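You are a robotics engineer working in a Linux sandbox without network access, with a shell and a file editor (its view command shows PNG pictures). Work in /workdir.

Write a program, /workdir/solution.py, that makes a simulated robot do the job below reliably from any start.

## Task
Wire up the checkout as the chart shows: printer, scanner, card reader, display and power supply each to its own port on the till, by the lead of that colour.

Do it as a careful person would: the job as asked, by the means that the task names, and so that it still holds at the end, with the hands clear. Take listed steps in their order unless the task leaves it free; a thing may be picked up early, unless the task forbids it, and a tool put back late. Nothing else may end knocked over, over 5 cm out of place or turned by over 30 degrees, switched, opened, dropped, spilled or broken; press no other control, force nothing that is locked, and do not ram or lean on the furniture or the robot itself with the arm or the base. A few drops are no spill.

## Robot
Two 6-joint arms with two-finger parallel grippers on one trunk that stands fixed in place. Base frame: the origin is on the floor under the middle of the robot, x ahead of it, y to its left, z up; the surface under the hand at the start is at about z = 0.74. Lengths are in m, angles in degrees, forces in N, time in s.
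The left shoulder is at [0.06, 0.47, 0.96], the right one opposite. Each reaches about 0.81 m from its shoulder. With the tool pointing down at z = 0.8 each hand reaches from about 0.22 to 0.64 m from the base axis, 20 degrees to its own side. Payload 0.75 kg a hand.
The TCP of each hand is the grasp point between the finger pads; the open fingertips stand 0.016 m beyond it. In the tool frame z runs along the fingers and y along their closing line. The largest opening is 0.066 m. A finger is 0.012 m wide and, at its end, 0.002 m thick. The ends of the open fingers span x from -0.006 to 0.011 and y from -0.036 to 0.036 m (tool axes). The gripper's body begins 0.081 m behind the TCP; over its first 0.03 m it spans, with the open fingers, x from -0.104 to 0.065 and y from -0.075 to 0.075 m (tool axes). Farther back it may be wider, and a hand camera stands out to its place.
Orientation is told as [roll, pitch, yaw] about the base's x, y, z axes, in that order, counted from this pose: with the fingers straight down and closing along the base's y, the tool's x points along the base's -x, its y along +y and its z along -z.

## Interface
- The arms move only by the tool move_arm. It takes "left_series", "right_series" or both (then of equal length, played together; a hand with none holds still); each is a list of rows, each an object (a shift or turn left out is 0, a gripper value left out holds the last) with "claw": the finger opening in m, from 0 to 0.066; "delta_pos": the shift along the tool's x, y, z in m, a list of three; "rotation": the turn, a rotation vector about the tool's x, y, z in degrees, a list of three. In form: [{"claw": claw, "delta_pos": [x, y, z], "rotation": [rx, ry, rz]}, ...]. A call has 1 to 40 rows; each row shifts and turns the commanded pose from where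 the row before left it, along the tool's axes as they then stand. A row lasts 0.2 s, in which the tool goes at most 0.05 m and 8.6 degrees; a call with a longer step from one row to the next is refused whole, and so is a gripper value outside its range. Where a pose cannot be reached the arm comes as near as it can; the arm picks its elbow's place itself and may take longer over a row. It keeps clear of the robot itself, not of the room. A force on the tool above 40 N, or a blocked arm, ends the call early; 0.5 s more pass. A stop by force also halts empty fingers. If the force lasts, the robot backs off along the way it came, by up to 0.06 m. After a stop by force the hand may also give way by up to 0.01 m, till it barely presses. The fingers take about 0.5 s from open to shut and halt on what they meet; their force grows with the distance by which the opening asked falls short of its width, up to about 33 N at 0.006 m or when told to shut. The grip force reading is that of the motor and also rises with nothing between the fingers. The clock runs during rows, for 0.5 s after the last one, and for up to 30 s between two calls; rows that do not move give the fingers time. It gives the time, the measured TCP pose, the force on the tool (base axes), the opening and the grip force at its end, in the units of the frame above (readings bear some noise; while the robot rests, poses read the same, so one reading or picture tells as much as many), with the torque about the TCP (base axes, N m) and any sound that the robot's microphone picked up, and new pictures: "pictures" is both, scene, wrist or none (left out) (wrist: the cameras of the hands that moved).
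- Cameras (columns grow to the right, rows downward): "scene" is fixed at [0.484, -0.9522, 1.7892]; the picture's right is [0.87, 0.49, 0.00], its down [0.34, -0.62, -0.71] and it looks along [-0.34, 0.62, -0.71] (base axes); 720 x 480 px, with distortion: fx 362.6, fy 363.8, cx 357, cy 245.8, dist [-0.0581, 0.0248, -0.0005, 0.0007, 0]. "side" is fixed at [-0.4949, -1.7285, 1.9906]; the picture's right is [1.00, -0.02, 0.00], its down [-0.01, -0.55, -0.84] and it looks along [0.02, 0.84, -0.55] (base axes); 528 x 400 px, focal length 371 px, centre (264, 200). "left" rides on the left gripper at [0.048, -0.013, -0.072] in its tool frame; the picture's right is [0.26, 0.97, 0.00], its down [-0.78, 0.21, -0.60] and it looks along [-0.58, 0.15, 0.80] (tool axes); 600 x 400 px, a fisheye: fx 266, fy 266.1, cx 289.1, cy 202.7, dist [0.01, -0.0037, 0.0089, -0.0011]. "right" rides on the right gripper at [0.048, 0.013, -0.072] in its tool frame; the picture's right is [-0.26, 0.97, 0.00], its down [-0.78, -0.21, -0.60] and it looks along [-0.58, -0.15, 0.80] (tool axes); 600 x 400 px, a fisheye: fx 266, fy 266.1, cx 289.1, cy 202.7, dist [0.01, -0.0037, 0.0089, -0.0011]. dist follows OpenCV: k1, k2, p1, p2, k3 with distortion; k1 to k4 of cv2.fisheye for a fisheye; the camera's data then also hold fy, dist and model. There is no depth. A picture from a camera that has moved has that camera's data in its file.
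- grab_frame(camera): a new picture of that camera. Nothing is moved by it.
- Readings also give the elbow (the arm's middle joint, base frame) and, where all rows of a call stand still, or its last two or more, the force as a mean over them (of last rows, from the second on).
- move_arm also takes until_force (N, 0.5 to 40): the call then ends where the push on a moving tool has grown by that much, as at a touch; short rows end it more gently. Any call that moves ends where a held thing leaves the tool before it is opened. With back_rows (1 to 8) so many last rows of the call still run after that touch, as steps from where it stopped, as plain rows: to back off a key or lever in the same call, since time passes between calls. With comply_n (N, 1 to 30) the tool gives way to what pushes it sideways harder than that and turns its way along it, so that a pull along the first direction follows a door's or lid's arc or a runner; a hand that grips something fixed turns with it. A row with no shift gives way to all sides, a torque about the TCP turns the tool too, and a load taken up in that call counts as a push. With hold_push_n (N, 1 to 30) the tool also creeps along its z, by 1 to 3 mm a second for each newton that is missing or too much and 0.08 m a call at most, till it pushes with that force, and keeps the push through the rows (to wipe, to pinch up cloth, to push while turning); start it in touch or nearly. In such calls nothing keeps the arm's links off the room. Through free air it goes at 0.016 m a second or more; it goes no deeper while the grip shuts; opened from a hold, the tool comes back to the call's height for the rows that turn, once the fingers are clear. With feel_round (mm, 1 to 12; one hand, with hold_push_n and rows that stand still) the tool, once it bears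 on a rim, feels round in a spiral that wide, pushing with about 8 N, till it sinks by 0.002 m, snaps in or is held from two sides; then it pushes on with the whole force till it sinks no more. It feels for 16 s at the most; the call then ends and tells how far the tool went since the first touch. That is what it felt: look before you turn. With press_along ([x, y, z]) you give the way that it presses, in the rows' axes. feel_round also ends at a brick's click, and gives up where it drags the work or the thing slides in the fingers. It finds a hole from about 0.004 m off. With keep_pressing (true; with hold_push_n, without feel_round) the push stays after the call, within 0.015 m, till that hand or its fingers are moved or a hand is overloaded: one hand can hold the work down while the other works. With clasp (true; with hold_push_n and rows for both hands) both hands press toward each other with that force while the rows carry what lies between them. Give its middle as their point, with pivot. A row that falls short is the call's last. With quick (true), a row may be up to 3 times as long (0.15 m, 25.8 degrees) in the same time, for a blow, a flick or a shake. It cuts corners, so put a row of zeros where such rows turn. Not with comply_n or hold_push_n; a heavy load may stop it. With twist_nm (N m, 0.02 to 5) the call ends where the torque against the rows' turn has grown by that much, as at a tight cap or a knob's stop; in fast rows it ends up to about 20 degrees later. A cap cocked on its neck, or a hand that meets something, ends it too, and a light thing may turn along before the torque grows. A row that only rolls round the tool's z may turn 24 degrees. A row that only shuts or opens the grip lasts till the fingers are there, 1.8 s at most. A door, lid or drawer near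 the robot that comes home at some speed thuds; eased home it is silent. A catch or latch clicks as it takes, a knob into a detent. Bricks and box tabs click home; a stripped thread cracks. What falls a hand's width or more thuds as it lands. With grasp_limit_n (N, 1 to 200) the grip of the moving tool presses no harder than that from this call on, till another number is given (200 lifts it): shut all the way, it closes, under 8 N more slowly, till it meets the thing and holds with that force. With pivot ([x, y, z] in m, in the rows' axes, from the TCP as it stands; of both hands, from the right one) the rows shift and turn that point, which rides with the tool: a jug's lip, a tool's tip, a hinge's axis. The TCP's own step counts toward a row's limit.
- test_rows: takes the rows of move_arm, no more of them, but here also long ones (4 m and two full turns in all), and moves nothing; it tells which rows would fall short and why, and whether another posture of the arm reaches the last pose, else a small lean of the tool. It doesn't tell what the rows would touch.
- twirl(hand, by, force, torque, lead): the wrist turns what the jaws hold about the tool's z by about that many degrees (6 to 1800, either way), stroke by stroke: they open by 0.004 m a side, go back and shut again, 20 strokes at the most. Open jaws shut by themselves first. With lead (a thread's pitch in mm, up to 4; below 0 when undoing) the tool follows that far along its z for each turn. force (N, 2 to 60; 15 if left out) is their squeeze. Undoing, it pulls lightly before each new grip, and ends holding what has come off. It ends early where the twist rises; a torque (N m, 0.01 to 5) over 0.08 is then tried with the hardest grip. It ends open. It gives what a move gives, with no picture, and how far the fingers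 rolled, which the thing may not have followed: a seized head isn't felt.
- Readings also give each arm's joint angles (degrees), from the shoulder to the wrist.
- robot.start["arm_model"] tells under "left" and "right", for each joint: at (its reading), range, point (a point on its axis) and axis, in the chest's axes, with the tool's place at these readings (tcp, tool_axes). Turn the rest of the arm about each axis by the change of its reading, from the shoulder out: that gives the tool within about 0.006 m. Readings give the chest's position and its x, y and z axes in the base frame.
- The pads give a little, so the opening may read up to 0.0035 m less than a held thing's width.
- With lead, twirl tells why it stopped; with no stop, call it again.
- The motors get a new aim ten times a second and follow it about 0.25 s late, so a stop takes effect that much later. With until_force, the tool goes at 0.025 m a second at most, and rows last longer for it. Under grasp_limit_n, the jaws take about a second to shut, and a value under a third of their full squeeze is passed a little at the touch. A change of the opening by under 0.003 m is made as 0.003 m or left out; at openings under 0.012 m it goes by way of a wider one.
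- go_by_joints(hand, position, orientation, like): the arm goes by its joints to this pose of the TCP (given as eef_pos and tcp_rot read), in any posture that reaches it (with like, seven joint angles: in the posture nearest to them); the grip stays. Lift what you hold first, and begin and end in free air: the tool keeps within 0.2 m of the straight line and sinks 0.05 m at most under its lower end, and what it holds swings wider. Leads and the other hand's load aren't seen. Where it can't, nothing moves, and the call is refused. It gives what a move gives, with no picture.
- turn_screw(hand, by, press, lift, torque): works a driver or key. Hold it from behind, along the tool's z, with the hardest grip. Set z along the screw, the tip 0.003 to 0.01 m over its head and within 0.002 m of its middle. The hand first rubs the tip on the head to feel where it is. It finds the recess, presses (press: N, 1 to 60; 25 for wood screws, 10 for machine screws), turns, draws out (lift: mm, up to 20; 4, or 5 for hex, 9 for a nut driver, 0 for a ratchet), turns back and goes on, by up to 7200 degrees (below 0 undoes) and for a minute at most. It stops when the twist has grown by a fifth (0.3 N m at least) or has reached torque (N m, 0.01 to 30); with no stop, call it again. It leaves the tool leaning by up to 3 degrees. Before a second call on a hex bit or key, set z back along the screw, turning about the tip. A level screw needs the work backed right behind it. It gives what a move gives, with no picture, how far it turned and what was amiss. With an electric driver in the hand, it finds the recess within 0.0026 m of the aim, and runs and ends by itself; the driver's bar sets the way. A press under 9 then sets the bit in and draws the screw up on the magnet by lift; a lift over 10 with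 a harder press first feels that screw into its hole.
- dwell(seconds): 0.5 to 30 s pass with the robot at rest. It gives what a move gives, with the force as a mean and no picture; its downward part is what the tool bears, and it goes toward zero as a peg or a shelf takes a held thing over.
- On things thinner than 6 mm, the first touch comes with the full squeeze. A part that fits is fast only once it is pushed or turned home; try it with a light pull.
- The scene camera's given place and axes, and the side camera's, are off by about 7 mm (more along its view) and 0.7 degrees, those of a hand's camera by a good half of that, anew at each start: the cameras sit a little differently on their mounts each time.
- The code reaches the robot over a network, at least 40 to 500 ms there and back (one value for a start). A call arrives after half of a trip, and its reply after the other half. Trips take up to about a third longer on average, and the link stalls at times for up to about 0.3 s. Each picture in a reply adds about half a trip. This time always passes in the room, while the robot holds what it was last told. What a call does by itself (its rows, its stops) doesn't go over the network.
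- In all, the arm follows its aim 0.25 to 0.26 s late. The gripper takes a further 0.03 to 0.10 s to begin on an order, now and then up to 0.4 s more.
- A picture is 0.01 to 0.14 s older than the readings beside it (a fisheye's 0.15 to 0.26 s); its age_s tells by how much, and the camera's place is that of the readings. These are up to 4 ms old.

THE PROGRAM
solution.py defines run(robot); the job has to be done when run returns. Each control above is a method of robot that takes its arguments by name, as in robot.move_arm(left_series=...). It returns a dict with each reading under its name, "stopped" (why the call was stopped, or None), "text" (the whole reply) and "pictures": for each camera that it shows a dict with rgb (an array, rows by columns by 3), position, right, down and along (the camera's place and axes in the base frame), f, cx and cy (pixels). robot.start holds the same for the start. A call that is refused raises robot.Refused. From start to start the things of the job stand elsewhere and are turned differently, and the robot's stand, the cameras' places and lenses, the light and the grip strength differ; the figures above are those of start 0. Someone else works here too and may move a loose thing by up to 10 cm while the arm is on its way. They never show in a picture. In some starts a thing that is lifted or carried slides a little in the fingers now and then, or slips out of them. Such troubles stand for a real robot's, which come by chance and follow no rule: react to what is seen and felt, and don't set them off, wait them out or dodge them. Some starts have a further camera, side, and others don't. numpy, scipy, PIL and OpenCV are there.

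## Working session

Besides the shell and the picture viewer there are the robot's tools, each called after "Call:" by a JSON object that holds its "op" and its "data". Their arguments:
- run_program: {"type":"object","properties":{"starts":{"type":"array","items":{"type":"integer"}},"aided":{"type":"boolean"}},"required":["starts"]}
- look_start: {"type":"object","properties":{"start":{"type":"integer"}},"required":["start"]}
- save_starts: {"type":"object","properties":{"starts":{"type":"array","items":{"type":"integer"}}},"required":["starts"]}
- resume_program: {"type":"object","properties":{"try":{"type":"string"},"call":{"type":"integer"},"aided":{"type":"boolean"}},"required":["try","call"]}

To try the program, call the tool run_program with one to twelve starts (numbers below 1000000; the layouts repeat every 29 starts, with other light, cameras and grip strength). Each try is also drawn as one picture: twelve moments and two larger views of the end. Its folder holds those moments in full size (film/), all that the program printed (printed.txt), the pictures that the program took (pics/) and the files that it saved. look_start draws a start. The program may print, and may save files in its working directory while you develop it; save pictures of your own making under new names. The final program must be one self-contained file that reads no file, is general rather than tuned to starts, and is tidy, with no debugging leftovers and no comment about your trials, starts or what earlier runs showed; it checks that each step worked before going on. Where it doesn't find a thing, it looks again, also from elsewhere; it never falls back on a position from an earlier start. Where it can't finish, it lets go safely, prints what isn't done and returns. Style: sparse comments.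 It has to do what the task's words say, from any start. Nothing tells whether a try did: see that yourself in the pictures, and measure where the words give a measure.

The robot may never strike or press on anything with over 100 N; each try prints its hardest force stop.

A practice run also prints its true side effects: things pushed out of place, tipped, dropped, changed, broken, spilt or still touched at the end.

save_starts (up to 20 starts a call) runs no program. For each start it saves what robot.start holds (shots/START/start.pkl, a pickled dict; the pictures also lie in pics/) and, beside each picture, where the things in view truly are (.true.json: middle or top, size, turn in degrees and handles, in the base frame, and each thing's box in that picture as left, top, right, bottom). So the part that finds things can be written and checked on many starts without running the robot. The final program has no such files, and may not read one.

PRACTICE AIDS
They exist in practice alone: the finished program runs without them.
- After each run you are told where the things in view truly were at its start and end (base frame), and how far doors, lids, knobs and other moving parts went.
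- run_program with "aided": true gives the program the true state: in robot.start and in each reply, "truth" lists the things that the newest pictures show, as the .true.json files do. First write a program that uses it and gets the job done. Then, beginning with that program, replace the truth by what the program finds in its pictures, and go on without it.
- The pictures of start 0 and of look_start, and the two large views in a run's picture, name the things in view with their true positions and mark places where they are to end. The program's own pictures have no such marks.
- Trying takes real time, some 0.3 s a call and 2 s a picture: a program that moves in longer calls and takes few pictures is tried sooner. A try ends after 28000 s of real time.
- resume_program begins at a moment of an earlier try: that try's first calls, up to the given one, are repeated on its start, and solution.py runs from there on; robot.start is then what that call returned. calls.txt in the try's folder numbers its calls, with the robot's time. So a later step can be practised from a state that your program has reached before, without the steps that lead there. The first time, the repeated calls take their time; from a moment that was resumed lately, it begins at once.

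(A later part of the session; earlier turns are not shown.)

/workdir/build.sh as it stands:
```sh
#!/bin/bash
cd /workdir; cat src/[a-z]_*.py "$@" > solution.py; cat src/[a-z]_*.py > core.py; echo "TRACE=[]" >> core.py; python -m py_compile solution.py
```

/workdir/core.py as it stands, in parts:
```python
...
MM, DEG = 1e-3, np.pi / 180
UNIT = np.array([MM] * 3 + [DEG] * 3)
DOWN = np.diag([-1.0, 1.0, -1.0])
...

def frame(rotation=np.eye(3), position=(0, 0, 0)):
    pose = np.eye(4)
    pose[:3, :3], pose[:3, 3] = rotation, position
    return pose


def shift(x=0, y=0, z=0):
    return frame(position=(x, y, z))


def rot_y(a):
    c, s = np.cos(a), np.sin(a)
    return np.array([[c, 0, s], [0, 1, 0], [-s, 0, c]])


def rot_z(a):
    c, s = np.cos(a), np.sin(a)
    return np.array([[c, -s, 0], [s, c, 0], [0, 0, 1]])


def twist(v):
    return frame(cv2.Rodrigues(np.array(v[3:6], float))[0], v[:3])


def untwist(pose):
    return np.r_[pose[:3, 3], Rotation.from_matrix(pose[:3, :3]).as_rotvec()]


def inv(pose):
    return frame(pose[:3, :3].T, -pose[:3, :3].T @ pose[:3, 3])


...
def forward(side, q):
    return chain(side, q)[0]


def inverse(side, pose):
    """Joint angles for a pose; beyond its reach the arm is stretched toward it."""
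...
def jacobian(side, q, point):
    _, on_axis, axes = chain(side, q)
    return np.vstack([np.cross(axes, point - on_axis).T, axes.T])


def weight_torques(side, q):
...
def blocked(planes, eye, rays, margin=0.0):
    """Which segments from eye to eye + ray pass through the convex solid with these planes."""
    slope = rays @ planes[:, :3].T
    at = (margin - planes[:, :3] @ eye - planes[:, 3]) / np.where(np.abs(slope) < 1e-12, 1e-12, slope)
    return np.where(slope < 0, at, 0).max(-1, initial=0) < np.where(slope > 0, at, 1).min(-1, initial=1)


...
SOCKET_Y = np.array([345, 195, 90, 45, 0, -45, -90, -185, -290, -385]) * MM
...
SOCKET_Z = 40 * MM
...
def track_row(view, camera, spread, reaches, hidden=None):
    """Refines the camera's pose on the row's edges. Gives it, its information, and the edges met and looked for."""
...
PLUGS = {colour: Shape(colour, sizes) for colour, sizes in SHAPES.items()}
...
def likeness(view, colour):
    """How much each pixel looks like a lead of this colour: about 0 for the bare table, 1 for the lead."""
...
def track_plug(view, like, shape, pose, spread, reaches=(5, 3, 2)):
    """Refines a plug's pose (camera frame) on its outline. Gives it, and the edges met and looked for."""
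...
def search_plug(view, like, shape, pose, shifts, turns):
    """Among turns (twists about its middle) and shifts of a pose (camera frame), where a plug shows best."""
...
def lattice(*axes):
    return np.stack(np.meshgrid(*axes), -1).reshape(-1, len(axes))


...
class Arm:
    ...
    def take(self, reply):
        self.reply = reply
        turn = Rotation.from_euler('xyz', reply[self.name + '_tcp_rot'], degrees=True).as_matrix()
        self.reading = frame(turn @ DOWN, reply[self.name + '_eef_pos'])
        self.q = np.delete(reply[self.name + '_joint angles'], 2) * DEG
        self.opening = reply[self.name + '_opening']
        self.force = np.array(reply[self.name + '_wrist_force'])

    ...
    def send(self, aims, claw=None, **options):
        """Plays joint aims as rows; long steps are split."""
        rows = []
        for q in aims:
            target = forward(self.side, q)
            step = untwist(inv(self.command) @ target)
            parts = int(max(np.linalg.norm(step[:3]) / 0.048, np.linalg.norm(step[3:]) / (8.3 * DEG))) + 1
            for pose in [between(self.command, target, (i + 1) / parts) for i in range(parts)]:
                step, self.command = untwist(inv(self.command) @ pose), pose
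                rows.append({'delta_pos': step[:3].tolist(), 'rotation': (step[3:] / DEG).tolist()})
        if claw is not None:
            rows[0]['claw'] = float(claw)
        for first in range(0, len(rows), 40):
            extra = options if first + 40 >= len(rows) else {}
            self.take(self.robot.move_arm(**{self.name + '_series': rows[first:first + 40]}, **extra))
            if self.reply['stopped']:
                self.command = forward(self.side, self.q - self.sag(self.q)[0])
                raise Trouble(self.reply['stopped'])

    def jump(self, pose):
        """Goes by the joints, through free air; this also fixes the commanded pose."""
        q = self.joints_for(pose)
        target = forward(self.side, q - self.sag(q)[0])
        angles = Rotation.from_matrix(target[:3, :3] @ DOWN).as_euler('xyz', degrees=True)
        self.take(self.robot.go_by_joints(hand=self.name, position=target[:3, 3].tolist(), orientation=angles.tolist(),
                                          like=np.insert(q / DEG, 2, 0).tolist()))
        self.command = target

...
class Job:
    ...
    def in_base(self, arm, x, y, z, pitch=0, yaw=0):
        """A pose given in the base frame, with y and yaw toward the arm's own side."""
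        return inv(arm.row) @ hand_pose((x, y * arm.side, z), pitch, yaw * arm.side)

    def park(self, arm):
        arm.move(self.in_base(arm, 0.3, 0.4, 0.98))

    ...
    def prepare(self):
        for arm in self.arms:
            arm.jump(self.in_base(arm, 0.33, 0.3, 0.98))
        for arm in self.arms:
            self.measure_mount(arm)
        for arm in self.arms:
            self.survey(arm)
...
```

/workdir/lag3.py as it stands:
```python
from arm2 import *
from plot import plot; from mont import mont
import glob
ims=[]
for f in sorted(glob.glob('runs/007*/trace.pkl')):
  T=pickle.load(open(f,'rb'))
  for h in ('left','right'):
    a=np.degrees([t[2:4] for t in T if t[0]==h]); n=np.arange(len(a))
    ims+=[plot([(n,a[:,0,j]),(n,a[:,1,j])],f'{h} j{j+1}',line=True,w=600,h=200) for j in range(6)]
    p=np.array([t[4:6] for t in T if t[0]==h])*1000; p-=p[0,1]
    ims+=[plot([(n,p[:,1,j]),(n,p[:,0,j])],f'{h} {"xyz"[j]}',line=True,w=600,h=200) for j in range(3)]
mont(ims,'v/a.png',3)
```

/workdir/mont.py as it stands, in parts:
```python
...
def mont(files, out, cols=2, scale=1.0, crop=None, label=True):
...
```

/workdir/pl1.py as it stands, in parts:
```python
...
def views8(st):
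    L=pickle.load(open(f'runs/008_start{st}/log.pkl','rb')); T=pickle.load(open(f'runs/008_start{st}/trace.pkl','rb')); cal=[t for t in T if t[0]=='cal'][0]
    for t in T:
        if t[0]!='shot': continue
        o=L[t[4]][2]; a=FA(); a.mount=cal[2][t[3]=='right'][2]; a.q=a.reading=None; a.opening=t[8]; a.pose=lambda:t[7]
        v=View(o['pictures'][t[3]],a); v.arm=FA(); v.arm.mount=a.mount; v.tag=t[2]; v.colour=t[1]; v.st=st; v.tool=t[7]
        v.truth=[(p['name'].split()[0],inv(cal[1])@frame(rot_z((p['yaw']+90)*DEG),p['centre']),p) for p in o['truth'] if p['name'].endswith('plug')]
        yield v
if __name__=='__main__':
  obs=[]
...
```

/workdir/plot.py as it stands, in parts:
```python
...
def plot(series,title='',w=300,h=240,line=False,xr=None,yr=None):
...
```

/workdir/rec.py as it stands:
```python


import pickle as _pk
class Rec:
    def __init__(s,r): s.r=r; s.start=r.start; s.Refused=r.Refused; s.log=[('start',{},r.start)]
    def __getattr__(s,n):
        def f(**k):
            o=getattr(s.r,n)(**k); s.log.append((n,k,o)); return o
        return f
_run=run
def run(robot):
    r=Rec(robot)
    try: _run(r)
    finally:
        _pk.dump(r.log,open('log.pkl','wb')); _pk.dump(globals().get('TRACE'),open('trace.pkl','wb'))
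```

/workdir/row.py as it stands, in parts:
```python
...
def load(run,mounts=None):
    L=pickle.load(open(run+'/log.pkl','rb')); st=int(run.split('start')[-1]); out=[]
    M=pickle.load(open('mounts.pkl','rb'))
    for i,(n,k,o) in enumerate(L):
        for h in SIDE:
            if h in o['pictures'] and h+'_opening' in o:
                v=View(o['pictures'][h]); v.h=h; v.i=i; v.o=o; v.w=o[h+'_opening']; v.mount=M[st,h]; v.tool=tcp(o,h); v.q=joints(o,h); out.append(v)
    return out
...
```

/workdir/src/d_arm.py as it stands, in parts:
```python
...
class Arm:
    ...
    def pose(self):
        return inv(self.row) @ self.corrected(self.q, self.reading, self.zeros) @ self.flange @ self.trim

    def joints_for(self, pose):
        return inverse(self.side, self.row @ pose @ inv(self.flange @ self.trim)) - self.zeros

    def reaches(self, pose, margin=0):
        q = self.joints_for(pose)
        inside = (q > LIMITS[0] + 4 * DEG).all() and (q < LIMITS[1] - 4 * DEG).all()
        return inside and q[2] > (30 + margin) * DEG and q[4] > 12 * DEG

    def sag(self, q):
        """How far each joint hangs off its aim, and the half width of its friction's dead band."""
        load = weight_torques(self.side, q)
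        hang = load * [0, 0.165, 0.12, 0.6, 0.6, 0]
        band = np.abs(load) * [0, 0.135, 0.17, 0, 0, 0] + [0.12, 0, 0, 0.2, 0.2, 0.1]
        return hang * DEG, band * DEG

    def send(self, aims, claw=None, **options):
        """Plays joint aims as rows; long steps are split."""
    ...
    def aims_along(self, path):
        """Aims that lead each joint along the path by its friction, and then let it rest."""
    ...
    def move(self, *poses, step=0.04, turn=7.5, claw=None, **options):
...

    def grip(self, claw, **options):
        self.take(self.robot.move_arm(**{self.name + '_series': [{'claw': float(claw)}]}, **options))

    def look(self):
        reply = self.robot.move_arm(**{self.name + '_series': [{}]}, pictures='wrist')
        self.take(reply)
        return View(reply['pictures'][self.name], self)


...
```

```bash
cd /workdir && cat > k1.py <<'E'
from core import *
import pickle
from plot import plot; from mont import mont
np.set_printoptions(precision=3,suppress=True,linewidth=200)
def replay(L):
    cmd={}
    for n,k,o in L:
        if n=='go_by_joints':
            cmd[k['hand']]=frame(Rotation.from_euler('xyz',k['orientation'],degrees=True).as_matrix()@DOWN,k['position'])
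        if n=='move_arm':
            for h in ('left','right'):
                if h+'_series' in k and h in cmd:
                    for r in k[h+'_series']:
                        cmd[h]=cmd[h]@twist(np.r_[r.get('delta_pos',[0,0,0]),np.array(r.get('rotation',[0,0,0]))*DEG])
                    s=1 if h=='left' else -1
                    q=np.delete(o[h+'_joint angles'],2)*DEG; rd=frame(Rotation.from_euler('xyz',o[h+'_tcp_rot'],degrees=True).as_matrix()@DOWN,o[h+'_eef_pos'])
                    yield h,s,q,inverse(s,cmd[h])-inverse(s,rd),np.r_[o[h+'_wrist_force'],o[h+'_moment']],k,o
if __name__=='__main__':
  D=[]
  for st in (29,30,41,42):
    for h,s,q,d,w,k,o in replay(pickle.load(open(f'runs/008_start{st}/log.pkl','rb'))):
        if o['stopped']: print(st,o['stopped'])
        D.append(np.r_[d/DEG,jacobian(s,q,forward(s,q)[:3,3]).T@w,weight_torques(s,q)])
  D=np.array(D); ims=[]
  for j in range(6):
    A=np.c_[D[:,j],D[:,12+j]]; ok=np.abs(D[:,j])<3; c=np.linalg.lstsq(A[ok],D[ok,6+j],rcond=None)[0]; print(j,c,np.std(A[ok]@c-D[ok,6+j]))
    ims.append(plot([(D[ok,j],D[ok,6+j]-c[1]*D[ok,12+j])],f'j{j+1}'))
  mont(ims,'v/a.png',3)
E
python k1.py
```

```text
0 [-0.204  0.   ] 0.24308849213101252
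1 [-1.116 -0.159] 0.7229833065509854
2 [-0.229  0.013] 0.5929603626406864
3 [-0.067  0.103] 0.12481338503151912
4 [-0.14  -0.194] 0.4069202415843943
5 [-0.012  0.379] 0.034895850545774994
```

View /workdir/v/a.png

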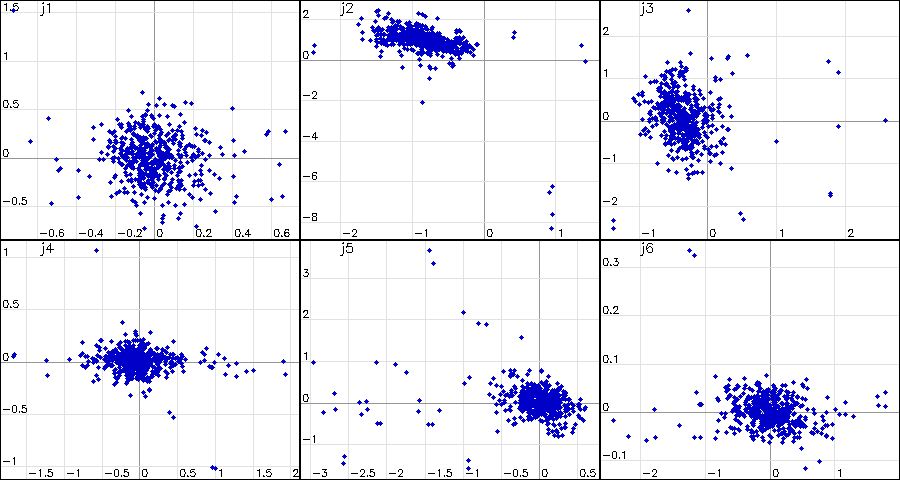

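```bash
cd /workdir && python - <<'E'
import re
s=open('src/d_arm.py').read()
s=s.replace('''    def grip(self, claw, **options):''','''    def settle(self, pose, point, slack, tries=8):
        """Corrects the joints until a point of the hand is within slack (mm, degrees) of where pose puts it."""
        hang, band = self.sag(self.q)
        leads = np.array([-hang - 0.8 * band, -hang + 0.8 * band])
        for _ in range(tries):
            off = np.abs(untwist(inv(pose @ point) @ self.pose() @ point) / UNIT / slack).max()
            TRACE.append(('settle', _, untwist(inv(pose @ point) @ self.pose() @ point) / UNIT, (self.joints_for(pose) - self.joints_for(self.pose())) / DEG))
            if off < 1:
                break
            here = self.joints_for(self.pose())
            gap = self.joints_for(pose) - here
            moving, way = np.abs(gap) > [0.02 * DEG] * 3 + [0.06 * DEG] * 3, (gap > 0).astype(int)
            aim = np.where(moving, here + gap + leads[way, range(6)], here + leads.mean(0))
            self.send([aim, aim, np.where(moving, here + gap + leads.mean(0), aim)])
            leads[way, range(6)] += moving * (here + gap - self.joints_for(self.pose()))
        return off < 1

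    def grip(self, claw, **options):''')
open('src/d_arm.py','w').write(s)
E
cat > x2.py <<'E'


TRACE = []
TILT = frame(rot_y(-25 * DEG) @ DOWN)
def truth_plugs(reply, row, colour):
    out = []
    for t in reply.get('truth', []):
        if t['name'] == colour + ' plug':
            p = inv(row) @ frame(rot_z((t['yaw'] + 90) * DEG), t['centre']) @ shift(t['size'][2] / 2 - PLUGS[colour].nose)
            p[2, 3] = PLUGS[colour].half_height
            out.append(p)
    return out
def flat(p, shape):
    return frame(rot_z(np.arctan2(p[1, 0], p[0, 0])), p[:3, 3])
def grasp_pose(plug):
    G = plug @ shift(-0.0175) @ TILT
    G[2, 3] = 0.0198
    return G
def refine(arm, shape, plug, span, turn):
    v = arm.look(); like = likeness(v, shape.colour)
    sc, T = search_plug(v, like, shape, inv(v.camera) @ plug, lattice(np.arange(-span, span + .1), np.arange(-span, span + .1), [0]) * MM, [[0, 0, 0, 0, 0, a * DEG] for a in range(-turn, turn + 1, 3)])
    T, m, n = track_plug(v, like, shape, T, np.array([3, 3, 1., 1, 1, 4]))
    return flat(v.camera @ T, shape), v
def in_hand(arm, shape, H, search=True):
    v = arm.look(); like = likeness(v, shape.colour); T = inv(arm.mount) @ H
    if search: sc, T = search_plug(v, like, shape, T, lattice(np.arange(-3, 3.1), [0], np.arange(-2, 2.1)) * MM, [[0, 0, 0, 0, a * DEG, 0] for a in range(-6, 7, 3)])
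    T, m, n = track_plug(v, like, shape, T, np.array([3, .5, 2., 1.5, 4, 1.5]))
    return arm.mount @ T, v, m, n
def trim(arm, v, shape, H):
    P = inv(H) @ arm.mount
    cam, info, met, sought = track_row(v, v.camera, np.array([1.5] * 3 + [0.3] * 3), (4, 3, 2), lambda p: blocked(shape.whole, P[:3, 3], p @ P[:3, :3].T))
    d = untwist(inv(v.camera @ inv(arm.mount) @ H) @ cam @ inv(arm.mount) @ H) / UNIT
    if met > 0.6 * sought: arm.trim = arm.trim @ arm.mount @ inv(v.camera) @ cam @ inv(arm.mount); v.camera = cam
    return d, met, sought
def run(robot):
    job = Job(robot); job.prepare()
    L, R = job.arms
    TRACE.append(('cal', L.row, [(a.zeros, a.flange, a.mount) for a in job.arms]))
    for colour, arm, k in (('red', L, 1), ('blue', R, 7), ('black', L, 6), ('yellow', L, 5), ('grey', R, 3), ('red', L, 3)):
        shape = PLUGS[colour]
        arm.trim = np.eye(4)
        seat = shift(0, SOCKET_Y[k], SOCKET_Z)
        if not arm.reaches(seat @ shift(-0.0175, 0, 0.014) @ TILT): continue
        arm.move(job.in_base(arm, 0.33, {'red': .35, 'blue': .1, 'grey': .3}.get(colour, .12), 1.0), claw=0.066); arm.look()
        for plug in truth_plugs(arm.reply, arm.row, colour):
            if not arm.reaches(grasp_pose(plug)) or plug[0, 3] > -0.02: continue
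            def shot(tag, v, *more):
                TRACE.append(('shot', colour, tag, arm.name, len(robot.log) - 1, v.camera, H, arm.pose(), arm.opening, k, *more))
            try:
                arm.move(shift(z=0.16) @ grasp_pose(plug), shift(z=0.06) @ grasp_pose(plug), claw=0.066)
                plug, v = refine(arm, shape, plug, 15, 12)
                arm.move(shift(z=0.025) @ grasp_pose(plug), claw=0.04)
                plug, v = refine(arm, shape, plug, 4, 3)
                G = grasp_pose(plug)
                arm.move(G, step=0.008); arm.settle(G, inv(TILT), np.array([1, .7, .6, 1, 1, 1]), 5)
                H = inv(arm.pose()) @ plug; H = frame(inv(TILT)[:3, :3], H[:3, 3] * [1, 0, 1])
                arm.grip(0)
                arm.move(shift(z=0.05) @ G, step=0.02)
                H, v, m, n = in_hand(arm, shape, H); shot('lift', v, m, n)
                S = lambda gap: shift(-shape.nose - gap) @ seat @ inv(H)
                tip = lambda: H @ shift(shape.nose)
                arm.move(shift(z=0.08) @ G, shift(-0.04, 0, 0.05) @ S(0.02), S(0.03), S(0.012))
                for gap in (0.008, 0.003):
                    arm.move(S(gap), step=0.006)
                    arm.settle(S(gap), tip(), np.array([1, .3, .3, .7, .7, .7]))
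                    H1, v, m, n = in_hand(arm, shape, H, False)
                    if colour != 'black' and m > 0.6 * n: H = H1
                    shot('gap', v, m, n, *trim(arm, v, shape, H))
                arm.settle(S(0.002), tip(), np.array([1, .3, .3, .7, .7, .7]))
                for depth in (0, 2, 4, 6, 9, 12, 16, 20, 25, 30, 36, 42):
                    goal = S(-depth * MM)
                    arm.send(arm.aims_along([arm.joints_for(goal)])[:-1])
                    v = arm.look(); shot(f'd{depth}', v)
                    if arm.force[0] < -28: break
                arm.send([arm.joints_for(arm.pose()) - arm.sag(arm.q)[0]] * 2)
                v = arm.look(); shot('relax', v)
            except Trouble as e:
                TRACE.append(('trouble', colour, str(e)))
            arm.grip(0.03); shot('open', arm.look())
            arm.move(shift(-0.01, 0, 0.04) @ arm.pose()); shot('after', arm.look())
            arm.move(shift(-0.03, 0, 0.08) @ arm.pose())
            job.park(arm)
            break
E
./build.sh x2.py rec.py
```

```text
(no output)
```

Call:
{"op": "run_program", "data": {"starts": [29,30,41], "aided": true}}

```text
start 29: the program ran to its end; ended at 380 s after 268 calls; force stops 2, the hardest at 46 N; side effects: none; picture: runs/009_start29/film.png
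truly, at the start (base frame, m): grey lead middle [0.409, -0.145, 0.742]; grey plug middle [0.411, -0.242, 0.745], turned -151.0 degrees; grey plug middle [0.447, -0.222, 0.745], turned -151.0 degrees; red lead middle [0.45, 0.267, 0.742]; red plug middle [0.388, 0.386, 0.745], turned 25.0 degrees; red plug middle [0.424, 0.402, 0.745], turned 25.0 degrees; blue lead middle [0.303, -0.246, 0.743]; blue plug middle [0.3, -0.107, 0.746], turned -7.0 degrees; blue plug middle [0.34, -0.112, 0.746], turned -7.0 degrees; yellow lead middle [0.331, 0.292, 0.742]; yellow plug middle [0.304, 0.159, 0.745], turned 177.0 degrees; yellow plug middle [0.344, 0.156, 0.745], turned 177.0 degrees; black lead middle [0.407, -0.036, 0.743]; black plug middle [0.384, 0.045, 0.746], turned 28.0 degrees; black plug middle [0.419, 0.063, 0.746], turned 28.0 degrees
truly, at the end (base frame, m): grey lead middle [0.41, -0.145, 0.742]; grey plug middle [0.411, -0.242, 0.745], turned -151.0 degrees; grey plug middle [0.447, -0.222, 0.745], turned -151.0 degrees; red lead middle [0.397, 0.205, 0.743]; red plug middle [0.471, 0.245, 0.749], turned -94.0 degrees; red plug middle [0.419, 0.354, 0.745], turned 0.0 degrees; blue lead middle [0.286, -0.223, 0.743]; blue plug middle [0.403, -0.15, 0.749], turned -70.0 degrees; blue plug middle [0.34, -0.112, 0.746], turned -8.0 degrees; yellow lead middle [0.308, 0.104, 0.745]; yellow plug middle [0.461, -0.007, 0.746], turned -113.0 degrees; yellow plug middle [0.344, 0.156, 0.745], turned 177.0 degrees; black lead middle [0.407, -0.036, 0.743]; black plug middle [0.384, 0.045, 0.746], turned 30.0 degrees; black plug middle [0.419, 0.063, 0.746], turned 28.0 degrees

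start 30: the program ran to its end; ended at 368 s after 300 calls; force stops 0; side effects: none; picture: runs/009_start30/film.png
truly, at the start (base frame, m): grey lead middle [0.351, -0.172, 0.744]; grey plug middle [0.314, -0.301, 0.745], turned 178.0 degrees; grey plug middle [0.359, -0.31, 0.745], turned 174.0 degrees; red lead middle [0.336, 0.279, 0.743]; red plug middle [0.388, 0.405, 0.745], turned -26.0 degrees; red plug middle [0.422, 0.385, 0.745], turned -28.0 degrees; blue lead middle [0.392, -0.192, 0.743]; blue plug middle [0.287, -0.098, 0.746], turned 32.0 degrees; blue plug middle [0.324, -0.075, 0.747], turned 41.0 degrees; yellow lead middle [0.354, 0.203, 0.743]; yellow plug middle [0.304, 0.08, 0.745], turned 162.0 degrees; yellow plug middle [0.338, 0.065, 0.745], turned 166.0 degrees; black lead middle [0.453, -0.035, 0.742]; black plug middle [0.398, 0.087, 0.746], turned 21.0 degrees; black plug middle [0.435, 0.102, 0.746], turned 21.0 degrees
truly, at the end (base frame, m): grey lead middle [0.37, -0.172, 0.743]; grey plug middle [0.339, -0.3, 0.745], turned 154.0 degrees; grey plug middle [0.36, -0.307, 0.745], turned 171.0 degrees; red lead middle [0.331, 0.124, 0.747]; red plug middle [0.473, 0.086, 0.769], turned -95.0 degrees; red plug middle [0.371, 0.27, 0.745], turned -21.0 degrees; blue lead middle [0.388, -0.198, 0.745]; blue plug middle [0.467, -0.12, 0.75], turned -74.0 degrees; blue plug middle [0.325, -0.074, 0.747], turned 40.0 degrees; yellow lead middle [0.374, 0.103, 0.745]; yellow plug middle [0.464, -0.032, 0.749], turned -137.0 degrees; yellow plug middle [0.329, 0.027, 0.745], turned 141.0 degrees; black lead middle [0.452, -0.035, 0.742]; black plug middle [0.398, 0.088, 0.746], turned 21.0 degrees;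 black plug middle [0.434, 0.102, 0.746], turned 21.0 degrees

start 41: the program ran to its end; ended at 462 s after 298 calls; force stops 1, the hardest at 42 N; side effects: none; picture: runs/009_start41/film.png
truly, at the start (base frame, m): grey lead middle [0.405, -0.297, 0.745]; grey plug middle [0.364, -0.42, 0.745], turned 177.0 degrees; grey plug middle [0.42, -0.442, 0.746], turned 177.0 degrees; red lead middle [0.394, 0.249, 0.742]; red plug middle [0.332, 0.37, 0.745], turned 19.0 degrees; red plug middle [0.369, 0.383, 0.745], turned 19.0 degrees; blue lead middle [0.365, -0.28, 0.744]; blue plug middle [0.277, -0.172, 0.746], turned 28.0 degrees; blue plug middle [0.312, -0.152, 0.746], turned 30.0 degrees; yellow lead middle [0.22, 0.209, 0.742]; yellow plug middle [0.215, 0.072, 0.745], turned -174.0 degrees; yellow plug middle [0.255, 0.077, 0.745], turned -174.0 degrees; black lead middle [0.347, -0.103, 0.742]; black plug middle [0.328, 0.035, 0.746], turned -15.0 degrees; black plug middle [0.367, 0.025, 0.746], turned -15.0 degrees; wiring chart middle [0.7, 0.03, 0.873], turned -91.0 degrees
truly, at the end (base frame, m): grey lead middle [0.366, -0.157, 0.76]; grey plug middle [0.415, 0.055, 0.748], turned -81.0 degrees; grey plug middle [0.398, -0.387, 0.745], turned 8.0 degrees; red lead middle [0.353, 0.101, 0.752]; red plug middle [0.41, 0.198, 0.745], turned -69.0 degrees; red plug middle [0.417, 0.042, 0.763], turned -135.0 degrees; blue lead middle [0.359, -0.259, 0.748]; blue plug middle [0.424, -0.194, 0.779], turned -92.0 degrees; blue plug middle [0.299, -0.131, 0.746], turned 29.0 degrees; yellow lead middle [0.22, 0.209, 0.742]; yellow plug middle [0.215, 0.072, 0.745], turned -174.0 degrees; yellow plug middle [0.255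, 0.077, 0.745], turned -174.0 degrees; black lead middle [0.346, -0.104, 0.742]; black plug middle [0.335, 0.032, 0.746], turned -22.0 degrees; black plug middle [0.364, 0.023, 0.748], turned -14.0 degrees
```

```bash
cd /workdir && cat > an9.py <<'E'
from core import *
import pickle,sys
np.set_printoptions(precision=1,suppress=True,linewidth=200)
d=sys.argv[1]
L=pickle.load(open(d+'/log.pkl','rb')); T=pickle.load(open(d+'/trace.pkl','rb'))
for t in T:
    if t[0]=='settle' and '-s' in sys.argv: print('   settle',t[1],t[2],np.round(t[3]*10,1))
    if t[0]=='trouble': print(t)
    if t[0]=='shot':
        _,c,tag,name,i,cam,H,pose,op,k,*more=t; o=L[i][2]; sh=PLUGS[c]
        e=untwist(inv(shift(0,SOCKET_Y[k],SOCKET_Z))@pose@H@shift(sh.nose))/UNIT
        snd=[ (j,L[j][2].get('sound')) for j in (i-1,i) if L[j][2].get('sound')]
        print(c,tag,i,e,'F',np.array(o[name+'_wrist_force']),op,more,snd)
E
python an9.py runs/009_start30 -s | head -120; python -c "
import pickle
L=pickle.load(open('/workdir/runs/009_start30/log.pkl','rb')); print(L[-5][2].keys()); print(L[-5][2]['text'])"
```

```text
   settle 0 [-0.4  0.9  0.3  0.1 -0.3  0.2] [-2.2  0.  -0.6  1.2 -3.3 -4.6]
   settle 1 [-1.2  0.6  0.  -0.   0.   0.1] [-1.9  0.6 -1.2 -0.9 -0.2 -1.9]
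   settle 2 [-0.1  0.8  0.1  0.5 -0.2 -0.2] [-1.  -0.9  1.3 -2.8 -4.8  5.3]
   settle 3 [ 1.4  0.1  0.1 -0.  -0.3  0.3] [ 1.  -0.9  0.7  2.9 -2.  -3.9]
   settle 4 [0.7 0.6 0.2 0.1 0.  0.3] [ 1.4  0.3  0.2 -2.4 -1.3  1. ]
red lift 50 [-100.5  192.5   13.5   -0.1    2.5   64.5] F [-1.2  0.5 -0.7] 0.0156 [np.int64(36), np.int64(38)] []
   settle 0 [-2.6 -0.6 -1.   0.1  0.2  0.1] [-3.   0.4 -2.3  0.1 -1.6 -4. ]
   settle 1 [-2.6 -1.1 -1.  -0.   0.3 -0.2] [-2.2  0.6 -2.3 -4.5  0.6  3.6]
   settle 2 [-0.6  1.5 -0.7 -0.   0.2  0.1] [ 1.7  0.6 -2.1 -2.6  1.2  2.7]
   settle 3 [ 0.5 -0.3  1.  -0.1 -0.2  0.2] [-0.6  0.7  0.3  3.3 -0.5 -5.8]
   settle 4 [-1.8  0.5 -1.2  0.2  0.2  0.2] [-1.5 -0.3 -1.8  0.7 -1.8 -3.3]
   settle 5 [ 1.2  0.6  0.3 -0.2 -0.1  0.2] [ 1.9 -0.1  0.4  0.7  1.9 -1.4]
   settle 6 [-0.3  1.9 -0.6  0.3  0.1 -0. ] [ 1.1  0.  -1.3  1.4 -1.4  1.2]
   settle 7 [ 0.3 -2.4  1.4 -0.  -0.3 -0. ] [-3.2  0.1  2.1  4.2 -1.9 -5.9]
red gap 61 [-8.5 -0.4  0.8  0.3  1.1  0.2] F [ 0.5 -0.6  0.6] 0.0156 [np.int64(34), np.int64(42), array([ 0. ,  0.1, -0.4,  0. ,  0. ,  0. ]), np.int64(74), np.int64(74)] []
   settle 0 [-0.6 -0.3  0.1  0.   0.1 -0.2] [-0.3  0.7 -0.8 -2.3  0.4  4.1]
   settle 1 [-0.6  0.3  0.   0.1  0.1  0.1] [-0.2  0.6 -0.7 -1.5 -1.   0.9]
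   settle 2 [-0.3 -0.2 -0.3  0.1  0.2 -0.1] [-0.3 -0.5  1.3 -5.2 -1.9  6.2]
red gap 65 [-3.9 -0.9 -0.  -0.3  0.5 -0.4] F [-1.2 -0.1 -0.6] 0.0156 [np.int64(34), np.int64(43), array([ 0.3, -0.5, -0.3, -0.1,  0. , -0.1]), np.int64(80), np.int64(80)] []
   settle 0 [-1.9 -0.9 -0.  -0.3  0.5 -0.4] [  1.1   2.4  -1.8 -18.1   3.3  19.8]
   settle 1 [-0.   0.1  0.3 -0.1 -0.   0.1] [ 0.3  0.7 -0.8  0.3  1.2 -1.5]
red d0 68 [-0.3 -0.5 -0.1 -0.1  0.1 -0.2] F [-5.6  2.9  3.7] 0.0156 [] []
red d2 70 [ 0.6 -0.7 -0.2  0.3  0.2  0.1] F [-9.3  4.1  6.9] 0.0156 [] []
red d4 72 [ 0.8 -0.7 -0.3  0.2  0.3  0.3] F [-12.7   5.9   9.5] 0.0156 [] []
red d6 74 [ 1.  -0.4 -0.3  0.4  0.4  0.2] F [-16.    7.9  11. ] 0.0156 [] []
red d9 76 [ 1.5 -0.6 -2.   0.4  0.7  0.3] F [-19.2   8.3  12.4] 0.0156 [] []
red d12 78 [ 1.6 -0.6 -3.2  0.5  0.9  0.3] F [-20.3   8.8  11.8] 0.0156 [] []
red d16 80 [ 2.7 -0.4 -6.5  0.6  1.4  0.2] F [-22.1  10.5  10. ] 0.016 [] []
red d20 82 [ 4.  -0.8 -9.4  0.7  1.8  0.2] F [-23.4   9.6   7.5] 0.016 [] []
red d25 84 [  6.3  -0.7 -12.9   0.8   2.2   0.2] F [-24.9  10.7   7.1] 0.016 [] []
red d30 86 [  8.4  -0.5 -15.6   1.    2.5   0.2] F [-25.9  11.    5.5] 0.016 [] []
red d36 88 [ 10.9  -0.6 -17.8   1.1   3.    0.2] F [-31.5  11.5   7.2] 0.016 [] []
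red relax 90 [ 10.5  -0.5 -17.7   1.1   3.2   0.4] F [-1.7 -0.3  2.3] 0.016 [] []
red open 92 [ 11.7  -0.1 -17.7   1.1   3.   -0. ] F [ 1.6 -1.  -0.6] 0.0299 [] []
red after 94 [ 1.5  0.8 22.3  1.   2.8  0.1] F [ 1.1 -0.2 -0.1] 0.0299 [] []
   settle 0 [-0.6  1.4  2.   0.1  0.1 -0. ] [ 0.2  4.3 -2.9  2.7 -2.3 -3.2]
   settle 1 [-0.  -0.5  2.4 -0.3 -0.1 -0. ] [ 0.2  4.  -1.6 -0.5  0.6  0.7]
   settle 2 [-0.4 -0.6  2.3 -0.  -0.1 -0.3] [ 0.8  3.4 -0.6  1.  -1.2 -3.8]
   settle 3 [-0.1 -0.7  2.3 -0.  -0.2  0.1] [ 1.2  2.5  1.1  0.9 -3.9  0. ]
   settle 4 [-0.7 -1.1  2.2  0.5 -0.3 -1.1] [ 2.7  2.1  0.9 -2.2 -3.9 -8.8]
blue lift 111 [-220.5   69.3   16.6   -2.4    0.3  122.5] F [-0.4 -1.1 -0.1] 0.0139 [np.int64(31), np.int64(37)] []
   settle 0 [-0.5 -0.9 -1.   0.   0.1  0.1] [ 0.6  0.3 -2.7  0.8  2.4 -0.5]
   settle 1 [-0.  -1.2 -0.6  0.  -0.  -0.1] [ 0.7  0.2 -2.2  2.4  1.4 -3.4]
   settle 2 [-0.5 -1.4 -0.7  0.   0.2 -0.2] [ 0.9  0.4 -1.8 -1.4  0.1 -0.6]
   settle 3 [-0.6  0.9 -0.2  0.  -0.1  0.4] [-1.1  0.3 -1.9  3.2  2.9 -1.1]
   settle 4 [ 0.2 -0.3 -0.   0.  -0.1  0.2] [ 0.3  0.6 -1.9  3.   2.4 -1.4]
blue gap 118 [-6.9 -0.5 -0.3 -0.3 -0.1  0. ] F [ 0.4 -0.7 -0.6] 0.0139 [np.int64(26), np.int64(36), array([-0.8, -1.2, -1.1,  0.4,  0.1,  0.2]), np.int64(45), np.int64(85)] []
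   settle 0 [-3.5 -0.3 -2.  -0.3  0.2  0.1] [-2.9  0.3 -4.8  1.6  0.  -2.9]
   settle 1 [-2.1 -0.7 -1.7 -0.1  0.4  0.1] [-0.1  0.2 -2.5 -5.1  0.5  5.1]
   settle 2 [ 1.5  1.4  2.1  0.2 -0.4  0.1] [-0.2  0.8  1.9  2.8  0.7 -1.9]
   settle 3 [-0.4  0.5 -0.2  0.1  0.   0. ] [-0.4 -0.  -0.2 -0.9  0.8  0.2]
   settle 4 [-0.   0.3 -0.   0.2  0.  -0. ] [ 0.3  0.2 -0.3 -1.3  1.5  0.2]
blue gap 124 [-4.8  0.4  0.9  0.8  0.3 -0.5] F [ 1.   0.4 -0.4] 0.0139 [np.int64(28), np.int64(40), array([-0.9, -1.1, -1.1,  0.4, -0. ,  0.1]), np.int64(44), np.int64(86)] []
   settle 0 [-2.8  0.4  0.9  0.8  0.3 -0.5] [-0.8  4.6 -5.4 -6.3  3.7 -3.8]
   settle 1 [-0.7 -0.7  0.8 -0.1  0.   0. ] [-0.2  2.2 -2.1 -0.3 -1.   0.8]
   settle 2 [-0.6  0.1  0.7  0.2  0.   0.1] [ 0.1  2.1 -2.  -1.8  1.5  1.4]
   settle 3 [-0.   0.1 -1.   0.1  0.1 -0.2] [-0.1 -1.5  0.7 -0.2  0.3 -2.2]
   settle 4 [-1.2 -0.8 -1.6 -0.1  0.3 -0.2] [-0.1 -1.  -0.3 -3.7 -1.6  1.6]
   settle 5 [ 0.5  0.6  0.5  0.1 -0.1 -0.1] [-0.2 -0.3  1.6 -0.4 -0.7 -0.5]
   settle 6 [-0.8  0.7 -0.4 -0.  -0.  -0.1] [-1.8 -0.6  0.1  2.  -0.9 -4.6]
   settle 7 [-0.8  0.7  0.1  0.2  0.1 -0.1] [-1.   0.4 -0.2 -1.3  0.  -1.7]
blue d0 134 [-1.9  0.7 -1.2  0.1  0.   0. ] F [-2.1 -3.5  0.6] 0.0139 [] []
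blue d2 136 [-1.   0.2 -2.1 -0.   0.1 -0.2] F [-2.9 -3.3  0.8] 0.0139 [] []
blue d4 138 [ 1.4 -0.1 -2.2  0.1  0.1 -0.2] F [-4.3 -3.4  2.1] 0.0139 [] []
blue d6 140 [ 1.4  0.8 -3.2  0.1  0.2 -0.2] F [-5.3 -3.4  1.7] 0.0139 [] []
blue d9 142 [ 1.6  1.9 -3.9 -0.   0.5 -0.2] F [-9.2 -4.1  3. ] 0.0139 [] []
blue d12 144 [ 1.6  2.9 -4.1 -0.   0.6 -0.2] F [-12.8  -6.3   4.8] 0.0139 [] []
blue d16 146 [ 1.7  7.2 -6.1 -0.2  1.   0.3] F [-13.4  -5.4   3.3] 0.0139 [] []
blue d20 148 [ 1.7  9.1 -8.  -0.3  1.1  0.6] F [-16.5  -8.    3.3] 0.0139 [] []
blue d25 150 [  1.7  11.8 -10.2  -0.5   1.5   0.8] F [-20.1  -7.7   4.5] 0.0139 [] []
blue d30 152 [  1.7  14.5 -12.3  -0.6   2.    0.9] F [-22.5  -8.5   4.6] 0.0139 [] []
blue d36 154 [  1.9  17.8 -14.3  -0.8   2.5   1.2] F [-26.7 -10.6   4.6] 0.0139 [] []
blue d42 156 [  2.3  21.8 -16.9  -0.8   3.    1.5] F [-30.6 -11.7   5.1] 0.0139 [] []
blue relax 158 [  1.9  22.5 -17.4  -0.7   3.1   1.5] F [-2.6 -2.4 -0.3] 0.0139 [] []
blue open 160 [  2.6  22.6 -16.5  -0.7   3.    1.4] F [-0.6 -1.   0.9] 0.0299 [] []
blue after 162 [-9.3 23.8 22.7 -0.6  2.8  1.6] F [0.6 0.5 0.3] 0.0299 [] []
   settle 0 [ 0.5 -0.5  0.2 -0.1 -0.1 -0.1] [-0.2  0.1  0.  -2.1 -1.1  1.8]
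yellow lift 174 [-197.    61.1   15.4    2.2    1.2 -106.1] F [ 2.2 -1.8 -1.1] 0.0197 [np.int64(32), np.int64(39)] []
   settle 0 [ 1.1 -2.5  3.2 -0.5 -0.2 -0.2] [-0.1  0.5  4.4 -0.8  0.9  1.8]
   settle 1 [-0.4 -0.4  0.2 -0.   0.1 -0.2] [-0.1  0.8 -1.  -1.   1.   2.3]
   settle 2 [ 0.2  0.8  0.2  0.1 -0.1  0.2] [-0.2  0.4 -0.9  2.4 -0.8 -3.1]
   settle 3 [ 0.1 -0.3  0.6  0.1 -0.1 -0.2] [-0.5  0.6 -0.6  1.6  0.5  0.7]
   settle 4 [-0.7  1.2 -1.   0.3  0.2  0.1] [-0.2 -1.   0.8 -0.  -4.  -0. ]
   settle 5 [-1.   1.  -2.   0.1  0.2  0.1] [-0.2  0.1 -3.6 -0.2  1.2 -2.2]
   settle 6 [ 0.1  0.   1.6  0.1 -0.   0.1] [-0.2  0.4  2.4  0.2 -3.5  0.2]
   settle 7 [-0.5  0.6 -1.8 -0.   0.2 -0.1] [ 0.5  0.5 -4.1 -1.   3.5  0.7]
yellow gap 185 [-9.9  0.7 -1.6 -0.   1.   0. ] F [ 0.4 -0.6 -0.9] 0.0197 [np.int64(28), np.int64(40), array([-0.5,  0.1, -0.2,  0. ,  0.1,  0. ]), np.int64(90), np.int64(92)] []
   settle 0 [ 0.1  1.2 -0.5  0.3  0.2 -0. ] [ 0.6 -0.7  1.  -0.7 -3.1  2.5]
   settle 1 [ 0.9  0.7  0.5  0.1 -0.1  0.2] [ 0.5  0.   0.3  1.8 -0.8 -1.5]
   settle 2 [-1.  -0.1 -0.3  0.3  0.  -0.3] [-1.   0.  -0.4  0.4 -1.5  2.8]
   settle 3 [ 0.5 -1.1  0.3 -0.5 -0.   0.1] [ 0.4  0.2 -0.  -1.3  3.6 -1.7]
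   settle 4 [-0.3  0.9 -0.6  0.1  0.3  0.3] [ 0.5 -0.6  1.2 -2.4 -2.9  0. ]
   settle 5 [ 0.2  0.   0.7 -0.   0.1  0. ] [ 0.4  0.4  0.9 -1.2 -0.9  1.3]
   settle 6 [-0.8 -0.5 -0.8  0.2 -0.  -0. ] [-1.4 -2.2  2.6  1.4 -2.5 -0.4]
   settle 7 [-1.4 -1.8 -1.6 -0.1  0.1 -0.1] [-1.7 -2.1  1.2 -0.7  1.5 -0.8]
yellow gap 195 [-3.3  2.2 -3.7  0.3 -0.1  0.4] F [ 1.7 -2.  -1.5] 0.0197 [np.int64(27), np.int64(41), array([ 0.1, -0.1,  0. , -0. ,  0.1, -0. ]), np.int64(85), np.int64(88)] []
   settle 0 [-1.3  2.2 -3.7  0.3 -0.1  0.4] [-1.1  0.  -8.2  5.7  3.5 -9.4]
   settle 1 [-0.2  1.3 -2.3  0.2  0.2 -0. ] [ 0.6 -0.9 -2.2 -0.1  0.8  0.8]
   settle 2 [ 0.2  0.2 -0.7  0.   0.1 -0.1] [ 0.5 -0.3 -0.6 -0.5  1.1  1.7]
   settle 3 [ 1.1 -2.3  2.8 -0.6  0.1  0. ] [ 0.9 -0.5  6.9 -4.8 -1.   3. ]
   settle 4 [ 0.2 -0.3  0.1 -0.3  0.1  0.1] [ 0.6  0.9 -1.4 -1.7  2.6 -0.8]
yellow d0 201 [-1.   0.2 -2.6  0.   0.1  0.1] F [-1.9  2.3  0.4] 0.0197 [] []
yellow d2 203 [-1.1 -0.9 -3.4  0.   0.2 -0.1] F [-5.6  7.5  1.9] 0.0197 [] []
yellow d4 205 [-1.  -1.4 -3.6  0.   0.2 -0.2] F [-5.3  6.8  1.5] 0.0197 [] []
yellow d6 207 [-1.  -2.8 -4.   0.1  0.4 -0.2] F [-8.3  8.3  1.4] 0.0197 [] []
yellow d9 209 [-1.  -4.9 -5.2  0.   0.5 -0.6] F [-8.9  8.8  1.9] 0.0197 [] []
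yellow d12 211 [-1.  -6.2 -5.7  0.1  0.6 -0.8] F [-10.7   9.5   2.9] 0.0197 [] []
yellow d16 213 [-0.9 -9.6 -7.   0.4  0.8 -0.8] F [-12.5   8.7   2.4] 0.0197 [] []
yellow d20 215 [ -0.7 -12.1  -7.6   0.5   1.1  -1.1] F [-13.6  10.6   1.9] 0.0197 [] []
yellow d25 217 [ -1.1 -15.6  -8.2   0.5   1.4  -1.5] F [-17.   11.4   2.6] 0.0197 [] []
yellow d30 219 [ -1.  -22.1 -10.    0.1   1.4  -2.1] F [-10.6   0.6   1.7] 0.0197 [] []
yellow d36 221 [ -1.  -25.  -11.2   0.7   1.8  -2.6] F [-18.9  12.9   2.2] 0.0197 [] []
yellow d42 223 [ -0.9 -29.5 -12.8   0.6   2.1  -2.8] F [-20.4  11.9   2. ] 0.0197 [] []
yellow relax 225 [ -1.  -31.8  -9.1   0.2   2.   -2.9] F [-4.9  8.2  0.5] 0.0197 [] []
yellow open 227 [  0.4 -31.   -9.2   0.2   2.   -2.8] F [-3.1  6.2  0.5] 0.0299 [] []
yellow after 229 [ -8.3 -30.7  30.6   0.3   2.1  -2.9] F [-3.   3.1 -1.3] 0.0299 [] []
   settle 0 [ 1.2  0.1 -0.4  0.3 -0.   0.3] [ 1.1 -2.3  3.8 -2.  -4.2  1.6]
   settle 1 [ 0.4  0.6 -0.7  0.1 -0.1  0.2] [ 0.1 -1.1  0.   1.7 -1.  -3.2]
   settle 2 [ 0.2 -0.1 -0.5 -0.   0.2 -0.1] [ 1.1 -0.4  0.2 -2.   1.9  3.5]
red lift 243 [-27.6 158.3  12.1   0.4   2.2  33.5] F [-0.6  0.4 -0.7] 0.0156 [np.int64(38), np.int64(39)] []
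dict_keys(['stopped', 'text', 'time_s', 'left_eef_pos', 'left_tcp_rot', 'left_wrist_force', 'left_mean force', 'left_moment', 'left_opening', 'left_finger_force', 'left_joint angles', 'left_elbow', 'right_eef_pos', 'right_tcp_rot', 'right_wrist_force', 'right_mean force', 'right_moment', 'right_opening', 'right_finger_force', 'right_joint angles', 'right_elbow', "left joints allow a turn about the tool's z of", 'chest position', 'chest axes', 'truth', 'pictures'])
time_s: 361.2
left_eef_pos: [0.4781, 0.0749, 0.7809]
left_tcp_rot: [2.1, -27.8, -2.3]
left_wrist_force: [0.5, -0.2, -1.3]
left_mean force: [0.8, -1.17, -0.28]
left_moment: [0.07, 0.09, 0.05]
left_opening: 0.0299
left_finger_force: 0.2
left_joint angles: [50.8, 47.4, 0.0, 75.1, -32.0, 44.6, 69.6]
left_elbow: [0.2251, 0.2671, 1.1192]
right_eef_pos: [0.3007, -0.4024, 0.9831]
right_tcp_rot: [-1.9, -0.3, 3.9]
right_wrist_force: [0.9, 0.6, -0.4]
right_mean force: [-0.07, 0.15, 0.0]
right_moment: [0.02, -0.01, -0.02]
right_opening: 0.0299
right_finger_force: 0.2
right_joint angles: [17.3, -18.4, 0.0, 124.1, -2.0, 74.6, 13.9]
right_elbow: [0.0229, -0.4811, 1.2629]
left joints allow a turn about the tool's z of: [240.0, -100.0]
chest position: [-0.0001, 0.0001, 0.96]
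chest axes: [[1.0, 0.0, 0.0], [0.0, 1.0, 0.0], [0.0, 0.0, 1.0]]
```

```bash
cd /workdir && cat e1.py | head -50; python lag3.py
```

```text
TRACE=[]
def run(robot):
    for h,pos in (('left',[0.44,0.02,0.85]),('right',[0.44,-0.33,0.85])):
        C=frame(rot(0,-25,0),pos)
        o=robot.go_by_joints(hand=h,position=pos,orientation=[0,-25,0]); q0=ik(h,C)
        def go(qs,tag):
            nonlocal C
            rows=[]
            for q in qs:
                N=fk(h,q); d=untwist(inv(C)@N); C=N; rows.append(dict(delta_pos=d[:3].tolist(),rotation=np.degrees(d[3:]).tolist()))
            o=robot.move_arm(**{h+'_series':rows}); TRACE.append((h,tag,qs[-1]-q0,joints(o,h)-q0,o[h+'_eef_pos'],C[:3,3]))
        q0=q0+np.radians([0,-.8,-.3,0,0,0])
        for k in range(10): go([q0],'zero')
        for k in range(10): go([q0+1e-4*(k%2)],'tiny')
        tri=np.r_[np.arange(0,1,.1),np.arange(1,-1,-.1),np.arange(-1,0.01,.1)]
        for a in tri: go([q0+np.radians([0,0,0,0,a,0])],'j5')
        for a in tri: go([q0+np.radians([a/2,0,0,0,0,0])],'j1')
        for a in tri: go([q0+np.radians([0,0,0,a,0,0])]*4,'j4')
        robot.go_by_joints(hand=h,position=[0.3,0.35*SIDE[h],0.98],orientation=[0,0,0])
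```

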